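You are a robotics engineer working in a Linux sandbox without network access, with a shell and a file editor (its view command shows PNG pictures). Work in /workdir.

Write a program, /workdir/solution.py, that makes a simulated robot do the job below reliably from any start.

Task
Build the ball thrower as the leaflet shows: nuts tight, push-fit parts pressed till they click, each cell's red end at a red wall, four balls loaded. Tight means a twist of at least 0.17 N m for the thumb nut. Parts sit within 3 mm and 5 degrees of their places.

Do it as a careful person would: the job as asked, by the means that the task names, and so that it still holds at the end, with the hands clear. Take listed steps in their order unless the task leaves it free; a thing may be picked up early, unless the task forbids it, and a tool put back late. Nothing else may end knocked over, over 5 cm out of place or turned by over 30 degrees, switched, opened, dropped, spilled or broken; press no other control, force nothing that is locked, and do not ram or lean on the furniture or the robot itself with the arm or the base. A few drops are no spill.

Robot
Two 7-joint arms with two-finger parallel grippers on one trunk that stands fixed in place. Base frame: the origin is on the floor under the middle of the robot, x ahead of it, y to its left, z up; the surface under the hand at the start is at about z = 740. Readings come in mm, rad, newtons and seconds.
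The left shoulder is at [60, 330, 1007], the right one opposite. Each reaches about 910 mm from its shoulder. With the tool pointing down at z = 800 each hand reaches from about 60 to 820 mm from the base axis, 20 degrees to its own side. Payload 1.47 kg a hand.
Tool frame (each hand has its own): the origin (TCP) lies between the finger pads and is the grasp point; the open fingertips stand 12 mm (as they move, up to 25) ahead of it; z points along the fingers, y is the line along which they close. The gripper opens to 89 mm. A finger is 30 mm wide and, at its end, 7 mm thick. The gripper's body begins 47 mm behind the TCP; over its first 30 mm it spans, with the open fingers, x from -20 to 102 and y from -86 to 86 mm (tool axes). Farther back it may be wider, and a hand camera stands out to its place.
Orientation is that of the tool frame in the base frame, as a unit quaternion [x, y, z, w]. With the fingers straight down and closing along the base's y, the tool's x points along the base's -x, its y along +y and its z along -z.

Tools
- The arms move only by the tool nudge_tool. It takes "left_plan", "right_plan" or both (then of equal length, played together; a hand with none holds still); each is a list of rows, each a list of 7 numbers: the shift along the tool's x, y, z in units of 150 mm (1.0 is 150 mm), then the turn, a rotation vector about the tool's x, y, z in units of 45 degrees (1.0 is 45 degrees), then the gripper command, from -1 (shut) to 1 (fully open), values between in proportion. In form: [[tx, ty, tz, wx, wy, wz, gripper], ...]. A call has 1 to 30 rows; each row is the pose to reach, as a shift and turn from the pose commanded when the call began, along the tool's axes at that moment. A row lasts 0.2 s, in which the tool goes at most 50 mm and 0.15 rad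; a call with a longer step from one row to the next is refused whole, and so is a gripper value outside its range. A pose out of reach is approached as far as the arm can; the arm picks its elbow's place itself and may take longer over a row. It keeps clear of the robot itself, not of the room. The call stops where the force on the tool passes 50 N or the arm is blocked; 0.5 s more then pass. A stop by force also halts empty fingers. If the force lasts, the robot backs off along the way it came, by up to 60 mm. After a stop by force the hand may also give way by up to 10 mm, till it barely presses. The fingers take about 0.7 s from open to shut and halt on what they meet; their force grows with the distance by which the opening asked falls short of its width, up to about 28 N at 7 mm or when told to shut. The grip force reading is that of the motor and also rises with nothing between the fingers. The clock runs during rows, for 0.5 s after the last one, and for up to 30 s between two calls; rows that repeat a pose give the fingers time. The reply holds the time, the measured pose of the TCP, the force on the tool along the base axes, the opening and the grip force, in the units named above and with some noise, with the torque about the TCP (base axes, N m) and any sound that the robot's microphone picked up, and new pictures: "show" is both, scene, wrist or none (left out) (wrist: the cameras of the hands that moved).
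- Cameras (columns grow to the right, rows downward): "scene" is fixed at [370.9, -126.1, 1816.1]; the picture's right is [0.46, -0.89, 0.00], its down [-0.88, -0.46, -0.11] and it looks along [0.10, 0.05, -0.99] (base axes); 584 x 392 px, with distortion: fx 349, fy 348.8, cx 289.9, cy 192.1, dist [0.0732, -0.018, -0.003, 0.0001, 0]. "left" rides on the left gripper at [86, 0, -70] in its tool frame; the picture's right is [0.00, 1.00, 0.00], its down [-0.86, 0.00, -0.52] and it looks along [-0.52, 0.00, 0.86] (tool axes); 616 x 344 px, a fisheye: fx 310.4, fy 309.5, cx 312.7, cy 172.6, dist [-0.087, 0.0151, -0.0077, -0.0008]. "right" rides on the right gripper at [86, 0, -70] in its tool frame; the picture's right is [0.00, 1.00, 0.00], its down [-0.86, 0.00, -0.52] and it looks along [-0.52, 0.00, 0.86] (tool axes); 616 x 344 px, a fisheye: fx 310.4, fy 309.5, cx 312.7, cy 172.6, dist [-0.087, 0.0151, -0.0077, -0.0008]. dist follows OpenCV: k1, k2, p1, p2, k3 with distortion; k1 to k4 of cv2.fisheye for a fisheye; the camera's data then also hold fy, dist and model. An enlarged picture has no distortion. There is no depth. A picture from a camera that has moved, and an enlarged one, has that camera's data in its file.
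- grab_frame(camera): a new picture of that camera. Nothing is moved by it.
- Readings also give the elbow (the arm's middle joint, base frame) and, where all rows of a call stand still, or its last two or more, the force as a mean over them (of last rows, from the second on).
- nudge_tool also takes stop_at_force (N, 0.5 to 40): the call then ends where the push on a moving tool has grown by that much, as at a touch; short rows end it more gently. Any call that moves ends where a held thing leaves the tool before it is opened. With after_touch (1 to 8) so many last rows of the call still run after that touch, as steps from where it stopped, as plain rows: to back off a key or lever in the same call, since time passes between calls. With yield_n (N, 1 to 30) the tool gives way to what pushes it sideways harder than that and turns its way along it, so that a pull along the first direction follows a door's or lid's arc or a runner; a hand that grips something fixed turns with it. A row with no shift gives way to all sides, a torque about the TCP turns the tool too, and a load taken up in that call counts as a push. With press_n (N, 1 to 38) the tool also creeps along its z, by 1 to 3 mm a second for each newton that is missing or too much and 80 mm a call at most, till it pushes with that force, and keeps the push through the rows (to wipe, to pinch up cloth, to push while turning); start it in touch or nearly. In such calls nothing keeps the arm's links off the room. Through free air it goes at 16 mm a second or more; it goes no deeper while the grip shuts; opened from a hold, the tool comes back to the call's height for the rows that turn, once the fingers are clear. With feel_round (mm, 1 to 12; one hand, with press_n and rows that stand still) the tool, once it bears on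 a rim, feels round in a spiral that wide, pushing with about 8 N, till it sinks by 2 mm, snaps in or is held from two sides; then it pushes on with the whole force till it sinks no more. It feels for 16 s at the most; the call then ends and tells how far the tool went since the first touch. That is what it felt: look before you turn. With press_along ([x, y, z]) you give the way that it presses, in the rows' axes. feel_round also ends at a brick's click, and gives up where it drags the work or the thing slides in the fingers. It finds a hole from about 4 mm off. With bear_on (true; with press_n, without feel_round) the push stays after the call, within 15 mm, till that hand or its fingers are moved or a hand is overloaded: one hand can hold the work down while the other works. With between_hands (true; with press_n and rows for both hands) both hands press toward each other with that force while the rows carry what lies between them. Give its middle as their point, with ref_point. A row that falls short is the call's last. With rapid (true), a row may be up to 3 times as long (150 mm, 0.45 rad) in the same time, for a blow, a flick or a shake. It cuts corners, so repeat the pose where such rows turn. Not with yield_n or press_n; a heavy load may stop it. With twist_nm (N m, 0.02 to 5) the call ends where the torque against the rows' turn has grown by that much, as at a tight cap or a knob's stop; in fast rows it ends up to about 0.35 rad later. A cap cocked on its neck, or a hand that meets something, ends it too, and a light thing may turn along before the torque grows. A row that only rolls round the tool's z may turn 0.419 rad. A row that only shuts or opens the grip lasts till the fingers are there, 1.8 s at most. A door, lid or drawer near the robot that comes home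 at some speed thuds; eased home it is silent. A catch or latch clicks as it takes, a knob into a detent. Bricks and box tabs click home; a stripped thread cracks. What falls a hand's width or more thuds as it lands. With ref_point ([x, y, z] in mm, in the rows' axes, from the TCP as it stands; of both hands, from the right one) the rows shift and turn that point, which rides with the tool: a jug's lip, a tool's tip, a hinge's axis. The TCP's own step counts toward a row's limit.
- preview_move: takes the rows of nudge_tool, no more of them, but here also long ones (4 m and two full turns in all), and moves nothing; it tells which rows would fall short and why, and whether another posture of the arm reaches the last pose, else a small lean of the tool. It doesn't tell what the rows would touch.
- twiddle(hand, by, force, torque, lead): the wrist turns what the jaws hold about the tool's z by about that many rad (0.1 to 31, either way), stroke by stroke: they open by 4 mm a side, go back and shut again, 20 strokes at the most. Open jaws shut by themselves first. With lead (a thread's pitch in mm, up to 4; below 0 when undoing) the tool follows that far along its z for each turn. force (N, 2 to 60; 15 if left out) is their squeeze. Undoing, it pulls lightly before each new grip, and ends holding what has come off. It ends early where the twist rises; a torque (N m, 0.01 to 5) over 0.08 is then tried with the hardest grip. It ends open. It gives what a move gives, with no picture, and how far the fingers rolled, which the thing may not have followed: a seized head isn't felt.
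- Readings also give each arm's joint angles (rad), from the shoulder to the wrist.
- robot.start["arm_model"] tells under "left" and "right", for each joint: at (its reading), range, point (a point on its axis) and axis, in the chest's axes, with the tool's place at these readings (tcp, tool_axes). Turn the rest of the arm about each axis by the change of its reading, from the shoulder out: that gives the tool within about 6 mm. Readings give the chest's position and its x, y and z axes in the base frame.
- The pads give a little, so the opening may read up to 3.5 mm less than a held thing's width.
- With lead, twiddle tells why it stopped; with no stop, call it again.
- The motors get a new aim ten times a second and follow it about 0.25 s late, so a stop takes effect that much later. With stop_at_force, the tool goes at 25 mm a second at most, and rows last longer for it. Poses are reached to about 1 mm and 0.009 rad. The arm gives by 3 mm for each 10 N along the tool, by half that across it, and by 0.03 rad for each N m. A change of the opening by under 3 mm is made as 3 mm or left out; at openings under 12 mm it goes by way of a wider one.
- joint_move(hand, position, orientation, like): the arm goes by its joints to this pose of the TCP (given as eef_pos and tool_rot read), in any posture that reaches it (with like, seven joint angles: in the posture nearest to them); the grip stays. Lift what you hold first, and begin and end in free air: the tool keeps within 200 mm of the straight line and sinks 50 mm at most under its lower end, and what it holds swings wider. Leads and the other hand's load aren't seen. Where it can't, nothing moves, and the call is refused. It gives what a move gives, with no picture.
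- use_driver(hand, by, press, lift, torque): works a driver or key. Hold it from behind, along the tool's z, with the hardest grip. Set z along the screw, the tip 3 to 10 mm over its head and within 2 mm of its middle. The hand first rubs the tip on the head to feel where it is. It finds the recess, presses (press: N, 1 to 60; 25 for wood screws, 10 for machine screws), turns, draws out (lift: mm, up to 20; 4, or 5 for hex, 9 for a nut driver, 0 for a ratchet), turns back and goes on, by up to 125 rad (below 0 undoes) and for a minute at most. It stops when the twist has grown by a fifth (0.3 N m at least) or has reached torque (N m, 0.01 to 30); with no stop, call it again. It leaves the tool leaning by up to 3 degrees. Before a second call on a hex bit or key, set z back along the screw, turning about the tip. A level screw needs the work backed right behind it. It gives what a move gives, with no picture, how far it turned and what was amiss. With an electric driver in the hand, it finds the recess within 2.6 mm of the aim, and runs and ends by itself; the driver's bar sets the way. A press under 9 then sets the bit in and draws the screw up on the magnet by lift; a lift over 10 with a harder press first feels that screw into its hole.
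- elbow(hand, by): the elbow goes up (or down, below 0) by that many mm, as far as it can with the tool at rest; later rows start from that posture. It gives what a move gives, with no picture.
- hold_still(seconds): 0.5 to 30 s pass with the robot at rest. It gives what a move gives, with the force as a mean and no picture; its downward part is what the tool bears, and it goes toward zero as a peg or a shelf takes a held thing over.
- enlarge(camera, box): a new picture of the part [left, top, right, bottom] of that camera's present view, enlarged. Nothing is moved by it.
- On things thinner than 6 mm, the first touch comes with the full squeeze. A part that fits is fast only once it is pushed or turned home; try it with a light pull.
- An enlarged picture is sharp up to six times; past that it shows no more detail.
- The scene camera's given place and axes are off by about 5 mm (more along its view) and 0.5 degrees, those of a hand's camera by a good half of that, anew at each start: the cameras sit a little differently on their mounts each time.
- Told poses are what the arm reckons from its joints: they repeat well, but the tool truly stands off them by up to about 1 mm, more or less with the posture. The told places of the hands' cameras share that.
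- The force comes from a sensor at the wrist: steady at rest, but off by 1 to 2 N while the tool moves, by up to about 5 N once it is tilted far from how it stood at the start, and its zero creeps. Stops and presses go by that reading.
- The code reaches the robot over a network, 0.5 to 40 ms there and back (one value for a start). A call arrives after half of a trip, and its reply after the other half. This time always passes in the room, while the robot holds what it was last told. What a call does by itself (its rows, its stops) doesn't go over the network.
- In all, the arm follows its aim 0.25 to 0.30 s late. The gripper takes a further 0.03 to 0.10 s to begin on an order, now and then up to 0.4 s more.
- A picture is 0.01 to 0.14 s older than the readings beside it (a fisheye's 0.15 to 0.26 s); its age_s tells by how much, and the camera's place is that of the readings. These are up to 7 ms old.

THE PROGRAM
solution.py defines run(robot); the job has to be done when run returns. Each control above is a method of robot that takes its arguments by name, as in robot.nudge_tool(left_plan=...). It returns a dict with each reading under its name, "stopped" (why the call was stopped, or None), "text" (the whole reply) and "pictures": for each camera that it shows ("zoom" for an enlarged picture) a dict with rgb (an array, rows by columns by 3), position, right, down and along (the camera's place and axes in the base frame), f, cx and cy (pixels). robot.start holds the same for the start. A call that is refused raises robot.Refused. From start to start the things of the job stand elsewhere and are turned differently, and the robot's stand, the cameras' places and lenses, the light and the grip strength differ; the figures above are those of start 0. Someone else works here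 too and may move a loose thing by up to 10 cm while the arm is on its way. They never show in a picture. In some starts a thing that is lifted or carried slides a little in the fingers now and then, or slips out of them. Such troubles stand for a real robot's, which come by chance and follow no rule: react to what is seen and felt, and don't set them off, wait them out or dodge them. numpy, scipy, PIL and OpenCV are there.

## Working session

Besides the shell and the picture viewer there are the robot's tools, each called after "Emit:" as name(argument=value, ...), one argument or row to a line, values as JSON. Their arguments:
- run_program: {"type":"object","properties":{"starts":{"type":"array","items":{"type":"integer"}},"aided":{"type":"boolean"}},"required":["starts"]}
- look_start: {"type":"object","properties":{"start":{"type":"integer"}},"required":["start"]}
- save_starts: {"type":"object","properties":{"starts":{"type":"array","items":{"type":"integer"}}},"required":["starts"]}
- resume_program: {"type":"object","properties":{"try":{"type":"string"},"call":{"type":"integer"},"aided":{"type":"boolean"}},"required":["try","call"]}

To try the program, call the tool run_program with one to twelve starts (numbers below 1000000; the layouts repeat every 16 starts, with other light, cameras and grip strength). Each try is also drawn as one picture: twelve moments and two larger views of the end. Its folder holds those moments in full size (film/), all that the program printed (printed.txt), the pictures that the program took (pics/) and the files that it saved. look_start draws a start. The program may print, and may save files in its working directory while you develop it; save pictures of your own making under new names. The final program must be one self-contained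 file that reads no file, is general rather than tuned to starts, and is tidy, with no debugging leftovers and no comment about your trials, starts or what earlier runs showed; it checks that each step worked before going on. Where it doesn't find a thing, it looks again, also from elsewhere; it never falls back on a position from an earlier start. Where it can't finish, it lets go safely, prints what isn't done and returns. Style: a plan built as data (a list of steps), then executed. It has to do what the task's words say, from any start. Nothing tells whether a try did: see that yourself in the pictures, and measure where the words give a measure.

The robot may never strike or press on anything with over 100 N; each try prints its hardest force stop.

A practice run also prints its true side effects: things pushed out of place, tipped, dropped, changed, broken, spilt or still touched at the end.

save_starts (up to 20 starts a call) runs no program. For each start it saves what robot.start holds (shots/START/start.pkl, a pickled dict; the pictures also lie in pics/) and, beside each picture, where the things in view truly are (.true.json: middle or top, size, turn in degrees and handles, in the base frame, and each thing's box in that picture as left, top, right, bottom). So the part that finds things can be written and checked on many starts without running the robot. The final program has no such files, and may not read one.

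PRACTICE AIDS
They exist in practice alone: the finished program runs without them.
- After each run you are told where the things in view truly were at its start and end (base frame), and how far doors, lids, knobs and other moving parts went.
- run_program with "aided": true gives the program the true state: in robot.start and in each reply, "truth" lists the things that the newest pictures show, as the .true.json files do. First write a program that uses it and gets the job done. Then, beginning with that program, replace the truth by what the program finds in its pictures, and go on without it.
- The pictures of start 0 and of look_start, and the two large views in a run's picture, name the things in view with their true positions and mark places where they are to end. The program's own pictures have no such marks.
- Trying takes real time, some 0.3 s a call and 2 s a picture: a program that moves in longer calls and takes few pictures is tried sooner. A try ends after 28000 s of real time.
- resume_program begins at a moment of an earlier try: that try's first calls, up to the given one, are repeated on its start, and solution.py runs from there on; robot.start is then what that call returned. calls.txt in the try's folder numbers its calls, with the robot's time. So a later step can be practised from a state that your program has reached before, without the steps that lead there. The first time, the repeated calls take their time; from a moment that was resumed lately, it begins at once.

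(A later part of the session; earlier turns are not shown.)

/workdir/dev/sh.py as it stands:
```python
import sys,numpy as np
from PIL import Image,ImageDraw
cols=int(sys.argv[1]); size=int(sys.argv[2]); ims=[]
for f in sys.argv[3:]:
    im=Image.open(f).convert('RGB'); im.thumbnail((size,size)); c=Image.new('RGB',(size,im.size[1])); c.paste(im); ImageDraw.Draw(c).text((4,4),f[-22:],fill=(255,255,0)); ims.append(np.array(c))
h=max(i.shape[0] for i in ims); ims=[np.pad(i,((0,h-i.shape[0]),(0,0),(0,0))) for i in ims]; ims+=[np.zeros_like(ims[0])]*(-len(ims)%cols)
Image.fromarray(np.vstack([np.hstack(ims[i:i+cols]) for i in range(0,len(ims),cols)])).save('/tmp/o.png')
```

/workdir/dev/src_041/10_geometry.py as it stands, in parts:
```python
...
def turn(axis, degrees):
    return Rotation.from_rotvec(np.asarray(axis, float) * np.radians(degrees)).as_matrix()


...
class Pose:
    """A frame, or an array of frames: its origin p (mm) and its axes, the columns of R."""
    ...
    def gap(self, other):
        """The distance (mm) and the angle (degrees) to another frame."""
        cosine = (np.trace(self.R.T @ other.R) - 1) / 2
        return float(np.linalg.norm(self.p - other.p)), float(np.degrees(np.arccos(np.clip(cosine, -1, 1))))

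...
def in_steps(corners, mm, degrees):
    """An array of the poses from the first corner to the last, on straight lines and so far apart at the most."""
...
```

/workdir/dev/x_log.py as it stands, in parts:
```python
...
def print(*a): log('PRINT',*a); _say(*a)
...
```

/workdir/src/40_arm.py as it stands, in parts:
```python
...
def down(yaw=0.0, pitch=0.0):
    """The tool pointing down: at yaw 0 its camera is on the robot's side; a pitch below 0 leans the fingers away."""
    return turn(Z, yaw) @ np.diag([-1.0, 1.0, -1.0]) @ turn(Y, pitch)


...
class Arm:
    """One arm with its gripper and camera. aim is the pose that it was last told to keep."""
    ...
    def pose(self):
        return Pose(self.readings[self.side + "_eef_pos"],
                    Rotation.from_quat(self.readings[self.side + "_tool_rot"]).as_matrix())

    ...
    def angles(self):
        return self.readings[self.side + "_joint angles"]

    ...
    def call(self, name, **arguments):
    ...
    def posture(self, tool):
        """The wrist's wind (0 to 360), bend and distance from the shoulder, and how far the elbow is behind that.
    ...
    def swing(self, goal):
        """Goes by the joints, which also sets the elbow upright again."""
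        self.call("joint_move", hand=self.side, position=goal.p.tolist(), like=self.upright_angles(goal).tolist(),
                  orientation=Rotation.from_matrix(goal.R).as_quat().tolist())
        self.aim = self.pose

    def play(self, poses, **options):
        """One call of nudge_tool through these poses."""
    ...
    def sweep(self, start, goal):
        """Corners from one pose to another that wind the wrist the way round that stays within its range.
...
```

```bash
cd /workdir; cp dev/solution_037.py solution.py; grep -E "PRINT|plan |JOINTS|leant|at its end|CAPPED|END" runs/042_start3/log.txt | awk '/right spacer/{f=1} f' | cut -c1-230 | head -120
```

```text
PRINT right spacer: the fingers met something on their way to the spacer
  plan left cost 22.1 lean 30,60 w 15.0 from [-123.55  -57.58    7.21] up [0.64 0.77 0.  ] RELAY to [332.68  69.11   0.  ] up [0. 0. 1.] cpu 2.3
PRINT right spacer: the fingers met something on their way to the spacer
  plan left cost 25.8 lean 30,60 w 15.0 from [-152.05  -45.67    7.27] up [-0.22  0.98 -0.  ] RELAY to [332.68  69.11   0.  ] up [0. 0. 1.] cpu 2.3
  [455.8] picked w 14.1 in hand vs plan [-0.1   0.11 -1.15  0.02 -0.12  0.05] sup 0.62
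PRINT right spacer: the left hand did not arrive (dropped for the test)
  plan left cost 24.0 lean 30,60 w 15.0 from [-131.92  -52.69    7.47] up [ 1. -0.  0.] RELAY to [333.91  64.96   0.  ] up [0. 0. 1.] cpu 2.9
PRINT right spacer: the fingers met something on their way to the spacer
  plan left cost 28.1 lean 30,60 w 15.0 from [-159.87  -39.39    7.48] up [ 1.  0. -0.] RELAY to [333.91  64.96   0.  ] up [0. 0. 1.] cpu 2.6
PRINT right spacer: the fingers met something on their way to the spacer
  plan left cost 31.7 lean 30,60 w 15.0 from [-131.85  -52.55    7.33] up [ 1. -0.  0.] RELAY to [-247.3     7.44    0.  ] up [0. 0. 1.] cpu 2.3
PRINT right spacer: the spacer could not be gripped where it lay
  plan left cost 28.2 lean 30,60 w 15 from [-132.75  -52.1     7.39] up [-0.11  0.99  0.  ] cpu 1.2
PRINT right spacer: the fingers met something on their way to the spacer
  plan left cost 32.2 lean 30,60 w 15 from [-132.82  -52.29    7.37] up [1. 0. 0.] cpu 1.2
PRINT right spacer: the fingers met something on their way to the spacer
  plan left cost 37.2 lean 50,40 w 15.0 from [-160.94  -38.68    7.37] up [ 1.  0. -0.] RELAY to [-247.3     7.44    0.  ] up [0. 0. 1.] cpu 2.7
PRINT right spacer: the fingers met something on their way to the spacer
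  plan left cost 39.9 lean 30,60 w 15.0 from [-161.18  -38.89    7.41] up [ 1.  0. -0.] RELAY to [-247.3     7.44   31.2 ] up [ 0.  0. -1.] cpu 3.1
  [656.2] picked w 14.1 in hand vs plan [-0.53  0.48  1.35 -0.47  0.49  0.03] sup 0.62
     #307 JOINTS left [ 0.95  0.3  -0.47  2.5  -2.19  0.69  2.89] [ 156.   236.1 1273.1]
     #308 JOINTS left [ 0.84  0.36 -0.49  2.43 -2.35  0.63  2.96] [ 175.   238.1 1265.2]
     #310 JOINTS left [ 0.83  0.42 -0.46  2.42 -2.36  0.67  3.02] [ 186.8  226.  1254.9]
     #311 JOINTS left [ 0.83  0.42 -0.46  2.42 -2.36  0.67  3.02] [ 186.8  226.  1254.9]
     #312 JOINTS left [ 0.84  0.3  -0.49  2.45 -2.31  0.63  2.9 ] [ 166.1  249.  1272.9]
  plan left cost 3.5 lean 0,0 w 15 from [-247.13    7.7    33.92] up [ 0.  0. -1.] cpu 0.8
     #313 JOINTS left [ 1.3  -0.22 -1.12  2.07 -0.21  1.18 -0.36] [  95.   381.9 1298.1]
PRINT Mind: the left forearm leant on something, up to 16 N
     #314 [682.1]  {} p [ 479.7  309.  1007.7] F [-0.5  0.1 -0.7] M [-0.01 -0.1   0.  ] w 23.2 | the left forearm leant on something, up to 16 N / ELBOW [  94.  493. 1253.] j1 1.485
     #314 JOINTS left [ 1.49 -0.65 -1.15  2.09 -0.6   1.38 -1.81] [  94.  493. 1253.]
PRINT Mind: the left forearm leant on something, up to 34 N
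     #315 [683.8] joint_move {'hand': 'left'} p [ 478.5  307.9 1011.1] F [-0.2  0.2 -0.7] M [-0.02 -0.06  0.  ] w 23.2 | the left forearm leant on something, up to 34 N / stops so far: 1 / stopped (left hand): the arm was blocked;
     #315 JOINTS left [ 1.43 -0.6  -1.12  2.1  -0.55  1.36 -1.85] [  87.1  481.1 1262. ]
     #316 JOINTS left [ 2.21 -0.49 -1.85  1.84 -0.5   1.2  -1.57] [ 190.9  421.  1258.1]
     #317 JOINTS left [ 2.35 -0.67 -2.07  1.98 -0.73  0.94 -1.44] [ 235.2  441.1 1220.9]
     #320 JOINTS left [ 2.41 -0.71 -2.16  1.99 -0.8   0.87 -1.39] [ 249.   440.  1208.9]
     #321 JOINTS left [ 2.42 -0.72 -2.16  1.99 -0.8   0.87 -1.39] [ 249.   440.  1208.9]
  [696.8] picked w 14.1 in hand vs plan [-0.65  0.24 -0.37 -0.08  0.38 -0.38] sup 0.54
     #323 [703.7]  {} p [530.8 -81.1 862.4] F [-0.3  0.  -0.5] M [ 0.   -0.06  0.  ] w 14.1 | left hand out of reach, approached as far as the arm can: row 30 (row 30: joint 1 at its end (1 is at the shoulder); short by 16.0 mm an
     #323 JOINTS left [ 3.06 -1.31 -1.59  1.38 -1.32  1.6  -1.39] [ 346.9  301.1 1080.9]
     #324 [704.5]  {} p [527.4 -82.6 862.3] F [-0.5 -0.2 -0.5] M [ 0.02 -0.1   0.  ] w 14.1 | left hand out of reach, approached as far as the arm can: row 1 (row 1: joint 1 at its end (1 is at the shoulder); short by 8.0 mm and 0
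     #324 JOINTS left [ 3.06 -1.31 -1.59  1.39 -1.31  1.6  -1.38] [ 347.   300.9 1081.9]
     #325 JOINTS left [ 3.02 -1.29 -1.58  1.56 -1.3   1.57 -1.29] [ 346.2  313.1 1086.2]
     #327 JOINTS left [ 3.02 -1.3  -1.59  1.57 -1.31  1.56 -1.29] [ 346.9  313.  1083.9]
     #328 JOINTS left [ 3.01 -1.36 -1.66  1.6  -1.37  1.48 -1.27] [ 352.1  314.7 1065.1]
     #329 JOINTS left [ 3.01 -1.35 -1.66  1.6  -1.37  1.48 -1.27] [ 352.1  314.7 1065.1]
     #330 JOINTS left [ 3.02 -1.36 -1.66  1.59 -1.36  1.49 -1.28] [ 352.   313.  1064.1]
     #331 JOINTS left [ 3.02 -1.31 -1.62  1.57 -1.31  1.53 -1.29] [ 348.1  312.1 1080. ]
PRINT right spacer: done
     #333 JOINTS left [ 3.03 -1.26 -1.58  1.54 -1.26  1.58 -1.3 ] [ 343.   310.1 1095.9]
PRINT Mind: the left upper arm leant on something, up to 31 N
     #334 [722.4]  {} p [481.1 196.8 972.7] F [-0.4  0.4 -0.4] M [-0.06 -0.09  0.01] w 23.2 | the left upper arm leant on something, up to 31 N / stops so far: 2 / stopped in row 17 (left hand): the arm was blocked (upper arm on s
     #334 JOINTS left [ 2.13 -1.24 -1.17  2.03 -1.1   1.75 -1.33] [ 244.2  535.1 1120. ]
PRINT Mind: the left upper arm leant on something, up to 26 N
     #335 [723.5] joint_move {'hand': 'left'} p [481.9 210.5 993.6] F [-0.5 -0.1 -0.5] M [ 0.  -0.1  0. ] w 23.2 | the left upper arm leant on something, up to 26 N / stops so far: 3 / stopped (left hand): the arm was blocked; the
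     #335 JOINTS left [ 2.06 -1.21 -1.13  2.04 -1.06  1.74 -1.36] [ 227.   543.1 1132. ]
PRINT Mind: the left upper arm leant on something, up to 47 N
     #336 [725.3] joint_move {'hand': 'left'} p [476.9 198.4 995.5] F [-0.6  0.1 -0.4] M [-0.03 -0.11  0.01] w 23.2 | the left upper arm leant on something, up to 47 N / hardest press of base, trunk or arm so far: 47 N / stops so 
     #336 JOINTS left [ 2.08 -1.19 -1.13  2.03 -1.04  1.73 -1.35] [ 231.1  537.  1136.1]
PRINT The thrower is built and loaded.
END 725.3 real 1389 cpu 154
```

```bash
cd /workdir; awk '/=== 3 /{f=1} f' runs/042_start230/log.txt | grep -vE "JOINTS|joint_move" | cut -c1-190 | head -70; for r in 239 23 28 230; do echo $r; grep -E "JOINTS" runs/042_start$r/log.txt | cut -c1-130 | awk 'NR%4==0' | head -12; done
```

```text
=== 3 right spacer after call 206 t=376.1 real 782
  plan right cost 3.5 lean 0,0 w 15 from [-225.08   -7.3    31.35] up [-0. -0. -1.] cpu 0.1
  #212 [391.6] looked round right eye [-270.32  -81.43  143.38] missing [] cpu 0.0 level 748.8
  #213 located spacer [-226.35   -7.56   -0.16] flat True sup 0.63
     #214 [394.0]  {'stop_at_force': 6} p [513.8 135.4 785.7] F [-0.3  0.7  0.3] M [-0.09 -0.04  0.  ] w 29.3 | 
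  [395.2] picked w 14.4 in hand vs plan [ 0.37  0.68 -0.23 -0.15 -0.01 -0.2 ] sup 0.46
  DROPPED at [-97.27  -5.64 113.98] after 152.0
PRINT right spacer: the right hand did not arrive (dropped for the test)
   #223 identify base at [-0.65 -1.12 -0.5 ] up [ 0. -0.  1.] sup 0.41 match 0.84 flat False sure False cpu 1.8
   #224 identify base at [-0.68 -1.09 -0.52] up [ 0. -0.  1.] sup 0.42 match 0.84 flat False sure False cpu 1.7
   #225 identify base at [-0.68 -1.11 -0.46] up [-0. -0.  1.] sup 0.41 match 0.84 flat False sure False cpu 1.8
   #226 identify base at [-0.7  -1.14 -0.39] up [-0. -0.  1.] sup 0.41 match 0.84 flat False sure False cpu 1.7
   #227 identify spacer at [-142.58   -1.28    7.29] up [-0.3  -0.96  0.  ] sup 0.55 match 0.77 flat True sure True cpu 1.4
  #222 [405.1] looked round right eye [-58.64 -55.05 239.27] missing [] cpu 9.9 level 748.8
  plan left cost 23.2 lean 30,60 w 15.0 from [-142.58   -1.28    7.29] up [-0.3  -0.96  0.  ] RELAY to [-178.34   -0.53   31.2 ] up [ 0.  0. -1.] cpu 2.9
     #233 [436.5]  {'stop_at_force': 6} p [527.   57.8 806.4] F [-0.2  0.4  0.7] M [-0.08  0.01 -0.03] w 23.7 | 
  #234 [436.5] looked round left eye [-71.01 -75.7   74.25] missing [] cpu 0.0 level 748.8
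   #235 identify spacer at [-149.78   27.12    7.49] up [ 1. -0.  0.] sup 0.52 match 0.56 flat True sure False cpu 1.4
  #235 located spacer [-125.01   46.09    7.52] flat True sup 0.52
  re-plan [ -0.2  -45.65  21.66 -83.18   0.1   -0.  ]
  plan right cost 18.2 lean 30,60 w 15.0 from [-125.01   46.09    7.52] up [-1.  0. -0.] RELAY to [ 86.02 154.86   0.  ] up [0. 0. 1.] cpu 2.5
     #241 [459.8]  {'stop_at_force': 6} p [548.4  63.1 808. ] F [-0.1  0.   0.2] M [0.02 0.   0.01] w 28.4 | 
  #242 [459.8] looked round right eye [-242.95  -39.85   78.55] missing [] cpu 0.0 level 748.8
   #243 identify spacer at [-97.7   64.06  26.82] up [ 1.    0.   -0.01] sup 0.32 match 0.57 flat False sure False cpu 1.2
PRINT right spacer: the spacer is not where it was
   #251 identify spacer at [-141.57   -1.87    7.51] up [1. 0. 0.] sup 0.75 match 0.85 flat True sure True cpu 1.1
  #250 [478.4] looked round left eye [-78.51 -22.64 236.45] missing [] cpu 1.4 level 748.8
  plan left cost 22.7 lean 30,60 w 15.0 from [-141.57   -1.87    7.51] up [1. 0. 0.] RELAY to [-194.35   -4.49    0.  ] up [0. 0. 1.] cpu 2.7
     #253 [490.4]  {'stop_at_force': 6} p [519.9  50.1 806.8] F [-0.3  0.7  1. ] M [-0.13  0.01 -0.05] w 22.4 | 
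  #254 [490.4] looked round left eye [-63.22 -82.72  75.15] missing [] cpu 0.0 level 748.8
   #255 identify spacer at [-163.48   20.42    7.5 ] up [1. 0. 0.] sup 0.00 match 0.18 flat True sure False cpu 0.1
PRINT right spacer: the spacer is not where it was
   #259 identify spacer at [-141.53   -1.75    7.63] up [1.   0.02 0.  ] sup 0.69 match 0.81 flat True sure True cpu 1.3
  #258 [495.0] looked round left eye [-93.68 -50.71 237.64] missing [] cpu 1.7 level 748.8
  plan left cost 22.5 lean 30,60 w 15.0 from [-141.53   -1.75    7.63] up [1.   0.02 0.  ] RELAY to [-194.35   -4.49    0.  ] up [0. 0. 1.] cpu 2.7
     #261 [507.4]  {'stop_at_force': 6} p [520.1  50.8 806.1] F [-0.2  0.1  1. ] M [-0.04  0.03 -0.02] w 21.6 | 
  #262 [507.4] looked round left eye [-63.82 -82.62  74.76] missing [] cpu 0.0 level 748.8
   #263 identify spacer at [-163.57   20.75    7.5 ] up [ 1. -0.  0.] sup 0.00 match 0.12 flat True sure False cpu 0.1
PRINT right spacer: the spacer is not where it was
   #267 identify spacer at [-141.48   -1.91    7.61] up [-0.78  0.62  0.  ] sup 0.70 match 0.82 flat True sure True cpu 1.3
  #266 [511.9] looked round left eye [-92.78 -51.21 237.04] missing [] cpu 1.7 level 748.8
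  plan left cost 22.5 lean 30,60 w 15.0 from [-141.48   -1.91    7.61] up [-0.78  0.62  0.  ] RELAY to [-194.35   -4.49    0.  ] up [0. 0. 1.] cpu 2.7
     #269 [524.2]  {'stop_at_force': 6} p [520.   50.3 807.1] F [-0.2  0.1  0.8] M [-0.04  0.02 -0.01] w 22.4 | 
  #270 [524.2] looked round left eye [-63.13 -82.32  74.85] missing [] cpu 0.0 level 748.8
   #271 identify spacer at [-171.56   33.61    7.5 ] up [1. 0. 0.] sup 0.42 match 0.05 flat True sure False cpu 0.2
PRINT right spacer: the spacer is not where it was
   #275 identify spacer at [-141.47   -1.57    7.63] up [ 0.57 -0.82  0.  ] sup 0.68 match 0.82 flat True sure True cpu 0.9
  #274 [528.9] looked round left eye [-93.98 -50.61 237.44] missing [] cpu 1.3 level 748.8
  plan left cost 22.6 lean 30,60 w 15.0 from [-141.47   -1.57    7.63] up [ 0.57 -0.82  0.  ] RELAY to [-194.35   -4.49    0.  ] up [0. 0. 1.] cpu 2.2
     #277 [540.0]  {'stop_at_force': 6} p [519.8  49.5 806.6] F [0.2 0.1 1. ] M [-0.05  0.07  0.  ] w 21.6 | 
  #278 [540.0] looked round left eye [-62.72 -82.72  74.95] missing [] cpu 0.0 level 748.8
   #279 identify spacer at [-168.29   28.59    8.08] up [1. 0. 0.] sup 0.47 match 0.05 flat False sure False cpu 0.2
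PRINT right spacer: the spacer is not where it was
   #283 identify spacer at [-163.59   20.58    7.57] up [ 1. -0. -0.] sup 0.70 match 0.82 flat True sure True cpu 1.2
  #282 [544.7] looked round left eye [-94.69 -50.11 237.55] missing [] cpu 1.6 level 748.8
  plan left cost 22.7 lean 30,60 w 15.0 from [-163.59   20.58    7.57] up [ 1. -0. -0.] RELAY to [-194.35   -4.49    0.  ] up [0. 0. 1.] cpu 2.7
     #285 [556.9]  {'stop_at_force': 6} p [520.1  50.  806.5] F [0.1 0.1 1. ] M [-0.05  0.06  0.  ] w 21.6 | 
  #286 [556.9] looked round left eye [-62.62 -81.92  75.06] missing [] cpu 0.0 level 748.8
   #287 identify spacer at [-171.21   30.14    7.51] up [ 1. -0. -0.] sup 0.41 match 0.05 flat True sure False cpu 0.1
PRINT right spacer: the spacer is not where it was
   #291 identify spacer at [-163.5    20.55    7.53] up [ 1. -0. -0.] sup 0.68 match 0.82 flat True sure True cpu 1.1
  #290 [561.6] looked round left eye [-95.09 -50.71 237.45] missing [] cpu 1.5 level 748.8
  plan left cost 22.7 lean 30,60 w 15.0 from [-163.5    20.55    7.53] up [ 1. -0. -0.] RELAY to [-194.35   -4.49    0.  ] up [0. 0. 1.] cpu 2.5
     #293 [573.4]  {'stop_at_force': 6} p [519.9  50.4 806.7] F [-0.2  0.3  1.1] M [-0.08  0.03 -0.03] w 22.4 | 
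  #294 [573.4] looked round left eye [-63.73 -82.72  74.86] missing [] cpu 0.0 level 748.8
   #295 identify spacer at [-163.54   20.59    7.5 ] up [ 1. -0.  0.] sup 0.00 match 0.00 flat True sure False cpu 0.1
PRINT right spacer: the spacer is not where it was
   #299 identify spacer at [-141.44   -1.55    7.5 ] up [0.91 0.42 0.  ] sup 0.69 match 0.82 flat True sure True cpu 1.2
  #298 [578.0] looked round left eye [-93.88 -50.8  236.34] missing [] cpu 1.5 level 748.8
  plan left cost 22.8 lean 30,60 w 15.0 from [-141.44   -1.55    7.5 ] up [0.91 0.42 0.  ] RELAY to [-194.35   -4.49    0.  ] up [0. 0. 1.] cpu 2.6
239
     #170 JOINTS left [ 0.04  0.25  0.09  2.47 -2.24  0.74  2.73] [ 181.8  321.  1279.1]
     #183 JOINTS left [ 0.15  0.58  0.64  1.83 -0.44  0.88 -1.7 ] [ 247.9  270.  1230.1]
     #187 JOINTS left [ 0.13  0.53  0.67  1.83 -0.41  0.92 -1.72] [ 238.   274.  1238.9]
23
     #132 JOINTS right [ 1.34  0.9  -1.47  2.24 -1.17 -0.12  2.18] [ 163.3 -115.  1185.1]
28
230
     #144 JOINTS right [ 0.33  0.34 -0.45  2.27 -1.53  0.27 -0.96] [ 202.2 -306.1 1268. ]
```

```bash
cd /workdir; for r in 3 239; do grep -B4 "PRINT.*met something" runs/042_start$r/log.txt | grep -E "located|stopped|PRINT" | cut -c1-200; done; ls runs/042_start230/o2[56]*.jpg; python3 dev/sh.py 3 420 runs/042_start230/o235_spacer.jpg runs/042_start230/o255_spacer.jpg runs/042_start230/o259_spacer.jpg $(ls runs/042_start3/o*_spacer.jpg | tail -8 | head -3) $(ls runs/042_start239/o*_motor.jpg | tail -6 | head -3); grep -rn "\"elbow\"\|'elbow'\|robot.elbow" dev/*.py dev/src_*/*.py | head
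```

```text
  #196 located spacer [-123.46  -57.15    7.81] flat True sup 0.82
PRINT right spacer: the fingers met something on their way to the spacer
  #206 located spacer [-123.32  -56.97    7.64] flat True sup 0.82
PRINT right spacer: the fingers met something on their way to the spacer
  #245 located spacer [-131.95  -52.07    7.76] flat True sup 0.77
     #246 [513.0]  {'stop_at_force': 6} p [522.1 167.1 786.4] F [ 0.7  0.9 -0.1] M [-0.07  0.    0.  ] w 28.8 | stopped in row 7 (left hand): touch
PRINT right spacer: the fingers met something on their way to the spacer
  #255 located spacer [-131.66  -52.26    7.72] flat True sup 0.76
     #256 [538.6]  {'stop_at_force': 6} p [521.6 166.2 786.8] F [ 1.1  0.7 -0.4] M [-0.09  0.01 -0.01] w 28.5 | stopped in row 7 (left hand): touch
PRINT right spacer: the fingers met something on their way to the spacer
  #274 located spacer [-133.05  -51.41    7.36] flat True sup 0.73
     #275 [586.0]  {'stop_at_force': 6} p [517.9 161.  788.2] F [ 0.   0.4 -0.3] M [-0.06 -0.01  0.  ] w 28.8 | stopped in row 7 (left hand): touch
PRINT right spacer: the fingers met something on their way to the spacer
  #284 located spacer [-132.82  -51.67    7.45] flat True sup 0.73
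     #285 [610.1]  {'stop_at_force': 6} p [519.1 161.1 788.4] F [ 0.7 -0.8  0.4] M [-0.05  0.04 -0.01] w 29.1 | stopped in row 7 (left hand): touch
PRINT right spacer: the fingers met something on their way to the spacer
  #294 located spacer [-132.5   -51.86    7.66] flat True sup 0.69
     #295 [632.5]  {'stop_at_force': 6} p [523.6 171.7 787.4] F [0.4 0.3 0.5] M [-0.09  0.11 -0.04] w 28.8 | stopped in row 7 (left hand): touch / ELBOW [ 283.8  358.  1201. ] j1 -0.176
PRINT right spacer: the fingers met something on their way to the spacer
  #99 located motor [-196.   -122.22    4.11] flat False sup 0.17
     #100 [169.4]  {'stop_at_force': 6} p [438.6 180.2 776.8] F [-0.2 -0.4  1.2] M [-0.05 -0.03 -0.02] w 38.0 | stopped in row 8 (left hand): touch
PRINT right motor: the fingers met something on their way to the motor
  #108 located motor [-196.89 -123.01    3.5 ] flat False sup 0.18
     #109 [189.5]  {'stop_at_force': 6} p [436.7 186.5 776.7] F [-0.7 -0.3  0.9] M [ 0.03  0.   -0.01] w 37.6 | stopped in row 8 (left hand): touch
PRINT right motor: the fingers met something on their way to the motor
  #117 located motor [-196.33 -122.86    3.88] flat False sup 0.18
     #118 [209.7]  {'stop_at_force': 6} p [436.6 180.5 776.7] F [-0.8 -0.1  1.1] M [ 0.01  0.   -0.01] w 37.6 | stopped in row 8 (left hand): touch
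PRINT right motor: the fingers met something on their way to the motor
  #126 located motor [-196.54 -122.56    3.9 ] flat False sup 0.18
     #127 [230.4]  {'stop_at_force': 6} p [436.8 186.5 776.8] F [-1.   0.   1.2] M [-0.02 -0.04 -0.02] w 37.6 | stopped in row 8 (left hand): touch
PRINT right motor: the fingers met something on their way to the motor
  #144 located motor [-195.53 -123.5     4.06] flat False sup 0.20
     #145 [274.5]  {'stop_at_force': 6} p [435.8 179.9 776.7] F [0.1 0.6 1.2] M [ 0.02 -0.03 -0.01] w 38.0 | stopped in row 8 (left hand): touch
PRINT right motor: the fingers met something on their way to the motor
  #153 located motor [-195.65 -124.13    4.03] flat False sup 0.19
     #154 [295.6]  {'stop_at_force': 6} p [435.6 191.3 776.9] F [-0.4 -0.1  0.8] M [ 0.   -0.01 -0.01] w 37.6 | stopped in row 8 (left hand): touch
PRINT right motor: the fingers met something on their way to the motor
runs/042_start230/o251_spacer.jpg
runs/042_start230/o255_spacer.jpg
runs/042_start230/o259_spacer.jpg
runs/042_start230/o263_spacer.jpg
runs/042_start230/o267_spacer.jpg
dev/t42.py:5:    bad=[n for n,c in (('j5',abs(F[:,4]).max()>2.9),('j7',abs(F[:,6]).max()>3.05),('flip',F[:,5].min()<0.03),('elbow',(arm.sign*F[:,8]).max()>430)) if c]
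dev/x1.py:7:            t=time.time(); b.calibrate(arm); print('elbow',b.arms[0].readings['left_elbow'],time.time()-t)
dev/x_elbow.py:10:    def show(tag=''): _say(tag,arm.pose.p.round(),'yaw',round(lean_and_yaw(arm.pose.R)[1]),'elbow',np.array(arm.readings['left_elbow']).round(),np.array(arm.angles))
```

View /tmp/o.png

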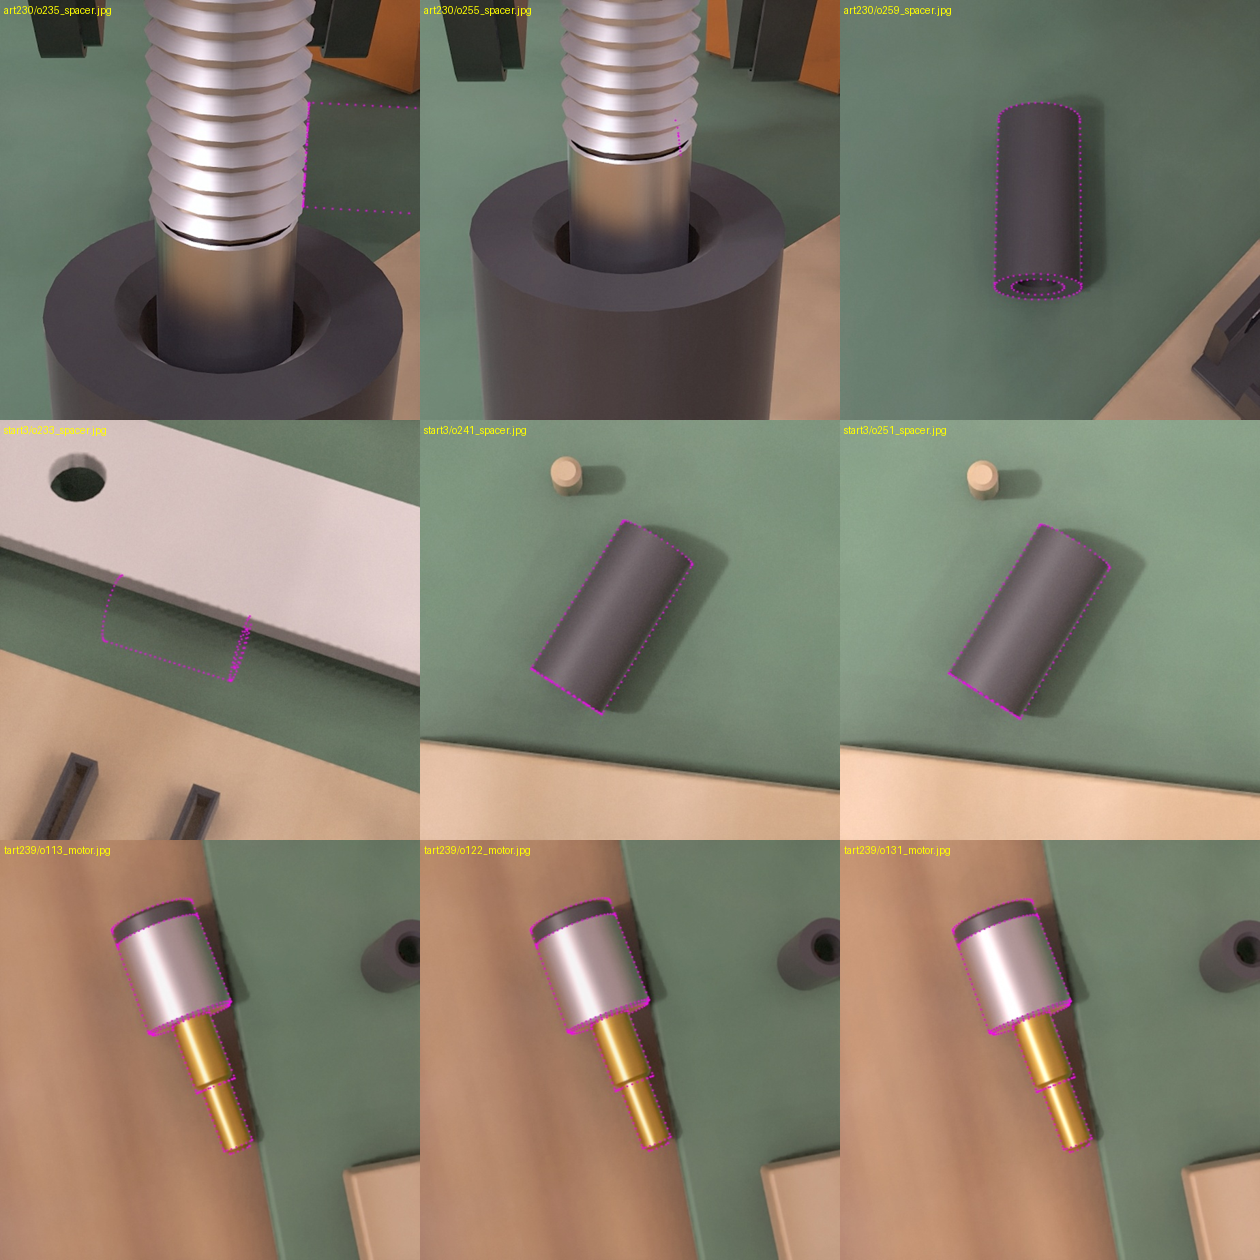

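```bash
cd /workdir; grep -B12 -A10 "#132 JOINTS" runs/042_start23/log.txt | cut -c1-200; grep -n -A8 "def pegs_shape" src/25_parts.py; grep -n -A8 "def spacer_shape" src/25_parts.py; grep -n -A16 "^def agreement" src/3*.py
cat > dev/x_probe.py <<'E'
def run(robot):
    np.set_printoptions(precision=2, suppress=True, linewidth=200)
    r=dict(robot.start); L,R=[Arm(robot,s,r) for s in('left','right')]
    R.swing(R.gate); R.swing(R.rest); L.swing(L.gate)
    def show(tag,rep=None): print(tag,round(r['time_s'],1),L.pose.p.round(),np.array(L.angles),np.array(r['left_elbow']).round(),'' if rep is None else [l for l in rep['text'].split('\n') if not l.startswith(('left_','right_','time_s','chest'))])
    show('gate')
    def lean(az,deg,wind,p):
        t=Pose(p,Rotation.from_rotvec(np.cross(-Z,turn(Z,az)@X)*np.radians(deg)).as_matrix()@down())
        return t*Pose(R=turn(Z,L.sign*(L.posture(t)[0]-wind)))
    A=lean(30,60,335,(560,120,900)); B=lean(-40,30,260,(560,120,900)); print(L.posture(A),L.posture(B))
    def ride(goal,fix):
        poses=list(in_steps([L.aim,*L.sweep(L.aim,goal)],30,8))[1:]
        while poses:
            n=next((k for k,p in enumerate(poses[:30]) if L.aim.gap(p)[1]>30),30); L.play(poses[:n]); poses=poses[n:]; show('  rows')
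            if r['left_elbow'][1]>450: return
            if fix and abs(L.angles[2])>0.2:
                if fix=='swing': L.swing(L.aim); show('     swung')
                else: rep=L.call('elbow',hand='left',by=60); show('     elbow',rep)
    for fix in ('swing','elbow',None):
        print('=====',fix)
        for goal in (B,A,Pose((560,120,950),down(30))): print('--'); ride(goal,fix)
        show('end'); rep=L.call('elbow',hand='left',by=150); show('elbow',rep); L.aim=L.pose; L.swing(L.aim); show('swung')
E
./build.sh dev/x_probe.py
```

```text
     #117 [226.4] joint_move {'hand': 'right'} p [ 480.4 -310.5 1006.5] F [-0.1  0.4  0.1] M [-0.07 -0.01  0.  ] w 0.0 | 
     #118 [228.2] joint_move {'hand': 'right'} p [ 249.9 -354.8 1006.2] F [ 0.3  0.4 -0.1] M [-0.07  0.04  0.  ] w 0.0 | 
     #119 [230.8] joint_move {'hand': 'left'} p [ 479.5  310.7 1007.4] F [ 0.1 -0.2  0.3] M [0.03 0.01 0.02] w 32.1 | 
   #122 identify base at [ 0.43 -1.15  0.87] up [0. 0. 1.] sup 0.52 match 0.85 flat False sure True cpu 1.1
  #121 [236.7] looked round left eye [ 58.89 -48.1  231.97] missing ['motor'] cpu 2.0 level 748.1
     #124 [243.7] joint_move {'hand': 'left'} p [ 480.7  309.8 1007.2] F [-0.3  0.   0.6] M [ 0.   -0.04  0.01] w 88.8 | 
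     #125 [245.4] joint_move {'hand': 'left'} p [ 249.9  355.  1007.3] F [ 0.2 -0.3  0.5] M [0.03 0.03 0.03] w 88.8 | 
     #126 [247.2] joint_move {'hand': 'right'} p [ 480.2 -309.6 1006.5] F [-0.1  0.8 -0.2] M [-0.13 -0.01 -0.01] w 0.0 | 
     #128 [251.5]  {'stop_at_force': 6} p [ 644.5 -324.8  915. ] F [-0.1  0.5  0. ] M [-0.08 -0.01  0.  ] w 88.8 | 
   #130 identify motor at [379.18  78.15  11.52] up [1. 0. 0.] sup 0.45 match 0.85 flat True sure True cpu 1.4
  #129 [251.5] looked round right eye [258.99  27.3  240.26] missing [] cpu 1.6 level 748.1
  plan right cost 17.9 lean 60,30 w 24 from [379.18  78.15  11.52] up [1. 0. 0.] RELAY to [353.65  68.6    0.  ] up [0. 0. 1.] cpu 4.9
     #132 JOINTS right [ 1.34  0.9  -1.47  2.24 -1.17 -0.12  2.18] [ 163.3 -115.  1185.1]
     #133 [272.1]  {'stop_at_force': 6} p [ 640.1 -342.7  811.3] F [-2.   0.7 -0.1] M [-0.07 -0.19  0.13] w 37.5 | 
     #133 JOINTS right [ 1.29  1.32 -1.39  2.23 -0.91 -0.35  2.28] [ 188.1  -69.  1070. ]
  #134 [272.1] looked round right eye [353.09  35.02 176.98] missing [] cpu 0.0 level 748.1
   #135 identify motor at [380.07  78.53  11.6 ] up [-1.  0.  0.] sup 0.42 match 0.79 flat True sure False cpu 1.5
  #135 located motor [380.07  78.53  11.6 ] flat True sup 0.42
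     #136 [276.3]  {'stop_at_force': 6} p [ 640.3 -345.   775.8] F [-2.2  0.7  0. ] M [-0.07 -0.2   0.14] w 37.5 | 
     #136 JOINTS right [ 1.28  1.45 -1.36  2.2  -0.86 -0.38  2.35] [ 193.   -65.1 1031.1]
     #137 JOINTS right [ 1.28  1.45 -1.36  2.2  -0.86 -0.38  2.35] [ 193.   -65.1 1031.1]
  [277.2] picked w 24.3 in hand vs plan [-0.2  -0.16  0.17 -0.06 -0.01 -0.28] sup 0.46
  #141 load moved [-0.65  0.51  0.2  -0.16 -0.1   0.22] sup [0.43, 0.45] w 24.3
60:def pegs_shape():
61-    """The pegs that keep a cell from rolling on the mat; x runs along the cell."""
62-    s = Shape()
63-    for x, y in itertools.product((-22, 22), (-10, 10)):
64-        s.box(x - 3, x + 3, y - 3, y + 3, 0, 5.5, DARK, "")
65-    return s.done()
66-
67-
68-def board_shape():
32:def spacer_shape():
33-    return Shape(1.2).lathe([(7.5, 0), (7.5, 31.2)], DARK, bore=3.3).circle(4.55, 31.2).circle(4.55, 0).done()
34-
35-
36-def plate_shape():
37-    s = Shape(2.5).box(-109, 109, -21, 21, 0.3, 4.7, WHITE)
38-    for side, z in itertools.product((-1, 1), (0.3, 4.7)):
39-        s.circle(6.8, z, (side * 47.5, 0)).circle(3.8, z, (side * 96, 0))
40-    return s.done()
src/34_find.py:157:def agreement(view, shape, pose, others):
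src/34_find.py-158-    """The share of the shape's skin in view that has its colour there, and the share of it that is in view."""
src/34_find.py-159-    some = slice(None, None, np.sum(shape.colours != ANY) // 1200 + 1)
src/34_find.py-160-    points, coloured = pose(shape.points[some]), shape.colours[some] != ANY
src/34_find.py-161-    weight = np.maximum((shape.normals[some] @ pose.R.T * unit(view.camera.p - points)).sum(1) - 0.15, 0)
src/34_find.py-162-    weight[weight > 0] *= ~hidden(points[weight > 0], view.camera.p, [(shape, pose)])
src/34_find.py-163-    shown = weight * view.within(view.project(points))
src/34_find.py-164-    shown[shown > 0] *= ~hidden(points[shown > 0], view.camera.p, others)
src/34_find.py-165-    gains = view.sample(view.gains, points, shape.colours[some])
src/34_find.py-166-    return (float(shown @ (coloured * (gains + 1) / 2) / (shown @ coloured + 1e-9)),
src/34_find.py-167-            float(min(shown.sum() / (weight.sum() + 1e-9), shown @ coloured / (weight @ coloured + 1e-9))))
src/34_find.py-168-
src/34_find.py-169-
src/34_find.py-170-def greenness(view, middle, others):
src/34_find.py-171-    """How green the picture is where a ball with that middle would show, be it through the tube's haze."""
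src/34_find.py-172-    points = middle + BALL.shape.points[BALL.shape.normals @ unit(view.camera.p - middle) > 0.7]
src/34_find.py-173-    points = points[view.within(view.project(points)) & ~hidden(points, view.camera.p, others)]
2337 solution.py
```

Emit:
run_program(
  starts=[28],
)

```text
start 28: the program ran to its end; ended at 107 s after 86 calls; force stops 0; side effects: none; picture: runs/043_start28/film.png
truly, at the start (base frame, mm): thrower base middle [612.0, -86.0, 781.0], turned -92.0 degrees; clamp plate middle [641.0, -257.0, 760.0], turned -2.0 degrees; motor middle [623.0, 83.0, 781.0], turned -92.0 degrees; spacer middle [558.0, 86.0, 764.0], turned -92.0 degrees; motor middle [625.0, 143.0, 781.0], turned -92.0 degrees; spacer middle [560.0, 141.0, 764.0], turned -92.0 degrees; practice ball middle [708.0, 230.0, 768.0], turned -92.0 degrees; practice ball middle [706.0, 161.0, 768.0], turned -92.0 degrees; practice ball middle [778.0, 228.0, 768.0], turned -92.0 degrees; practice ball middle [776.0, 158.0, 768.0], turned -92.0 degrees; thumb nut middle [567.0, 206.0, 755.0], turned -92.0 degrees; flywheel middle [758.0, -337.0, 759.0], turned -92.0 degrees; lithium cell middle [545.0, -414.0, 757.0], turned -92.0 degrees; thumb nut middle [570.0, 266.0, 755.0], turned -92.0 degrees; flywheel middle [755.0, -427.0, 759.0], turned -92.0 degrees; lithium cell middle [600.0, -416.0, 757.0], turned -92.0 degrees
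truly, at the end (base frame, mm): thrower base middle [612.0, -86.0, 781.0], turned -92.0 degrees; clamp plate middle [641.0, -257.0, 760.0], turned -2.0 degrees; motor middle [623.0, 83.0, 781.0], turned -92.0 degrees; spacer middle [558.0, 86.0, 764.0], turned -92.0 degrees; motor middle [625.0, 143.0, 781.0], turned -92.0 degrees; spacer middle [560.0, 141.0, 764.0], turned -92.0 degrees; practice ball middle [708.0, 230.0, 768.0], turned -92.0 degrees; practice ball middle [706.0, 161.0, 768.0], turned -92.0 degrees; practice ball middle [778.0, 228.0, 768.0], turned -92.0 degrees; practice ball middle [776.0, 158.0, 768.0], turned -92.0 degrees; thumb nut middle [567.0, 206.0, 755.0], turned -92.0 degrees; flywheel middle [758.0, -337.0, 759.0], turned -92.0 degrees; lithium cell middle [545.0, -414.0, 757.0], turned -92.0 degrees; thumb nut middle [570.0, 266.0, 755.0], turned -92.0 degrees; flywheel middle [755.0, -427.0, 759.0], turned -92.0 degrees; lithium cell middle [600.0, -416.0, 757.0], turned -92.0 degrees
9  0.26  0.01  1.77 -0.    1.12 -2.22] [ 176.  282. 1277.] 
===== None
--
  rows 77.9 [561. 120. 944.] [ 0.42  0.21 -0.04  1.86  0.04  1.   -1.75] [ 164.  285. 1282.] 
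  rows 79.2 [560. 121. 937.] [ 0.44  0.18 -0.07  1.95  0.08  0.89 -1.28] [ 155.  289. 1286.] 
  rows 80.6 [559. 120. 929.] [ 0.47  0.15 -0.1   2.04  0.13  0.77 -0.8 ] [ 147.  292. 1289.] 
  rows 81.7 [560. 120. 924.] [ 0.49  0.13 -0.12  2.09  0.15  0.68 -0.43] [ 142.  293. 1291.] 
  rows 82.9 [561. 120. 920.] [ 0.5   0.12 -0.13  2.14  0.22  0.6  -0.09] [ 138.  295. 1292.] 
  rows 84.2 [560. 121. 914.] [ 0.52  0.1  -0.15  2.21  0.29  0.49  0.34] [ 134.  296. 1293.] 
  rows 85.6 [560. 119. 908.] [ 0.54  0.09 -0.15  2.27  0.39  0.39  0.72] [ 132.  296. 1294.] 
  rows 86.9 [560. 120. 903.] [ 0.55  0.1  -0.15  2.3   0.55  0.31  1.06] [ 132.  295. 1294.] 
  rows 87.9 [560. 120. 900.] [ 0.56  0.1  -0.15  2.31  0.63  0.27  1.22] [ 133.  294. 1293.] 
--
  rows 89.5 [560. 120. 900.] [ 0.65  0.26 -0.28  1.95  0.12  0.86  1.88] [ 167.  267. 1277.] 
  rows 91.2 [560. 120. 900.] [ 0.86  0.2  -0.37  2.1  -0.49  0.68  2.28] [ 144.  262. 1284.] 
  rows 92.5 [560. 120. 900.] [ 1.07  0.21 -0.5   2.18 -1.06  0.69  2.55] [ 133.  249. 1284.] 
  rows 93.7 [560. 120. 900.] [ 1.16  0.27 -0.51  2.2  -1.38  0.85  2.75] [ 132.  228. 1277.] 
--
  rows 95.1 [560. 120. 906.] [ 1.09  0.22 -0.48  2.19 -1.24  0.78  2.12] [ 131.  244. 1283.] 
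  rows 96.4 [560. 120. 913.] [ 1.02  0.18 -0.44  2.18 -1.07  0.72  1.5 ] [ 131.  257. 1287.] 
  rows 97.8 [560. 120. 918.] [ 0.94  0.16 -0.4   2.15 -0.85  0.71  0.87] [ 132.  266. 1289.] 
  rows 99.1 [560. 120. 925.] [ 0.86  0.14 -0.34  2.11 -0.63  0.72  0.24] [ 133.  272. 1290.] 
  rows 100.5 [560. 120. 931.] [ 0.77  0.15 -0.28  2.05 -0.42  0.78 -0.39] [ 138.  275. 1289.] 
  rows 101.8 [560. 120. 938.] [ 0.68  0.18 -0.22  1.97 -0.24  0.88 -1.01] [ 146.  275. 1286.] 
  rows 103.2 [560. 120. 944.] [ 0.58  0.21 -0.16  1.88 -0.08  0.98 -1.63] [ 157.  276. 1283.] 
  rows 104.3 [560. 120. 948.] [ 0.51  0.24 -0.11  1.81  0.    1.07 -2.09] [ 167.  277. 1280.] 
  rows 105.1 [560. 120. 950.] [ 0.48  0.26 -0.09  1.77  0.02  1.12 -2.23] [ 173.  277. 1277.] 
end 105.1 [560. 120. 950.] [ 0.48  0.26 -0.09  1.77  0.02  1.12 -2.23] [ 173.  277. 1277.] 
elbow 105.9 [560. 120. 950.] [ 0.48  0.26 -0.09  1.77  0.02  1.12 -2.23] [ 173.  276. 1277.] ['left hand out of reach, approached as far as the arm can: row 1']
swung 106.9 [560. 120. 950.] [ 0.41  0.26 -0.01  1.77 -0.    1.12 -2.22] [ 175.  281. 1277.]
```

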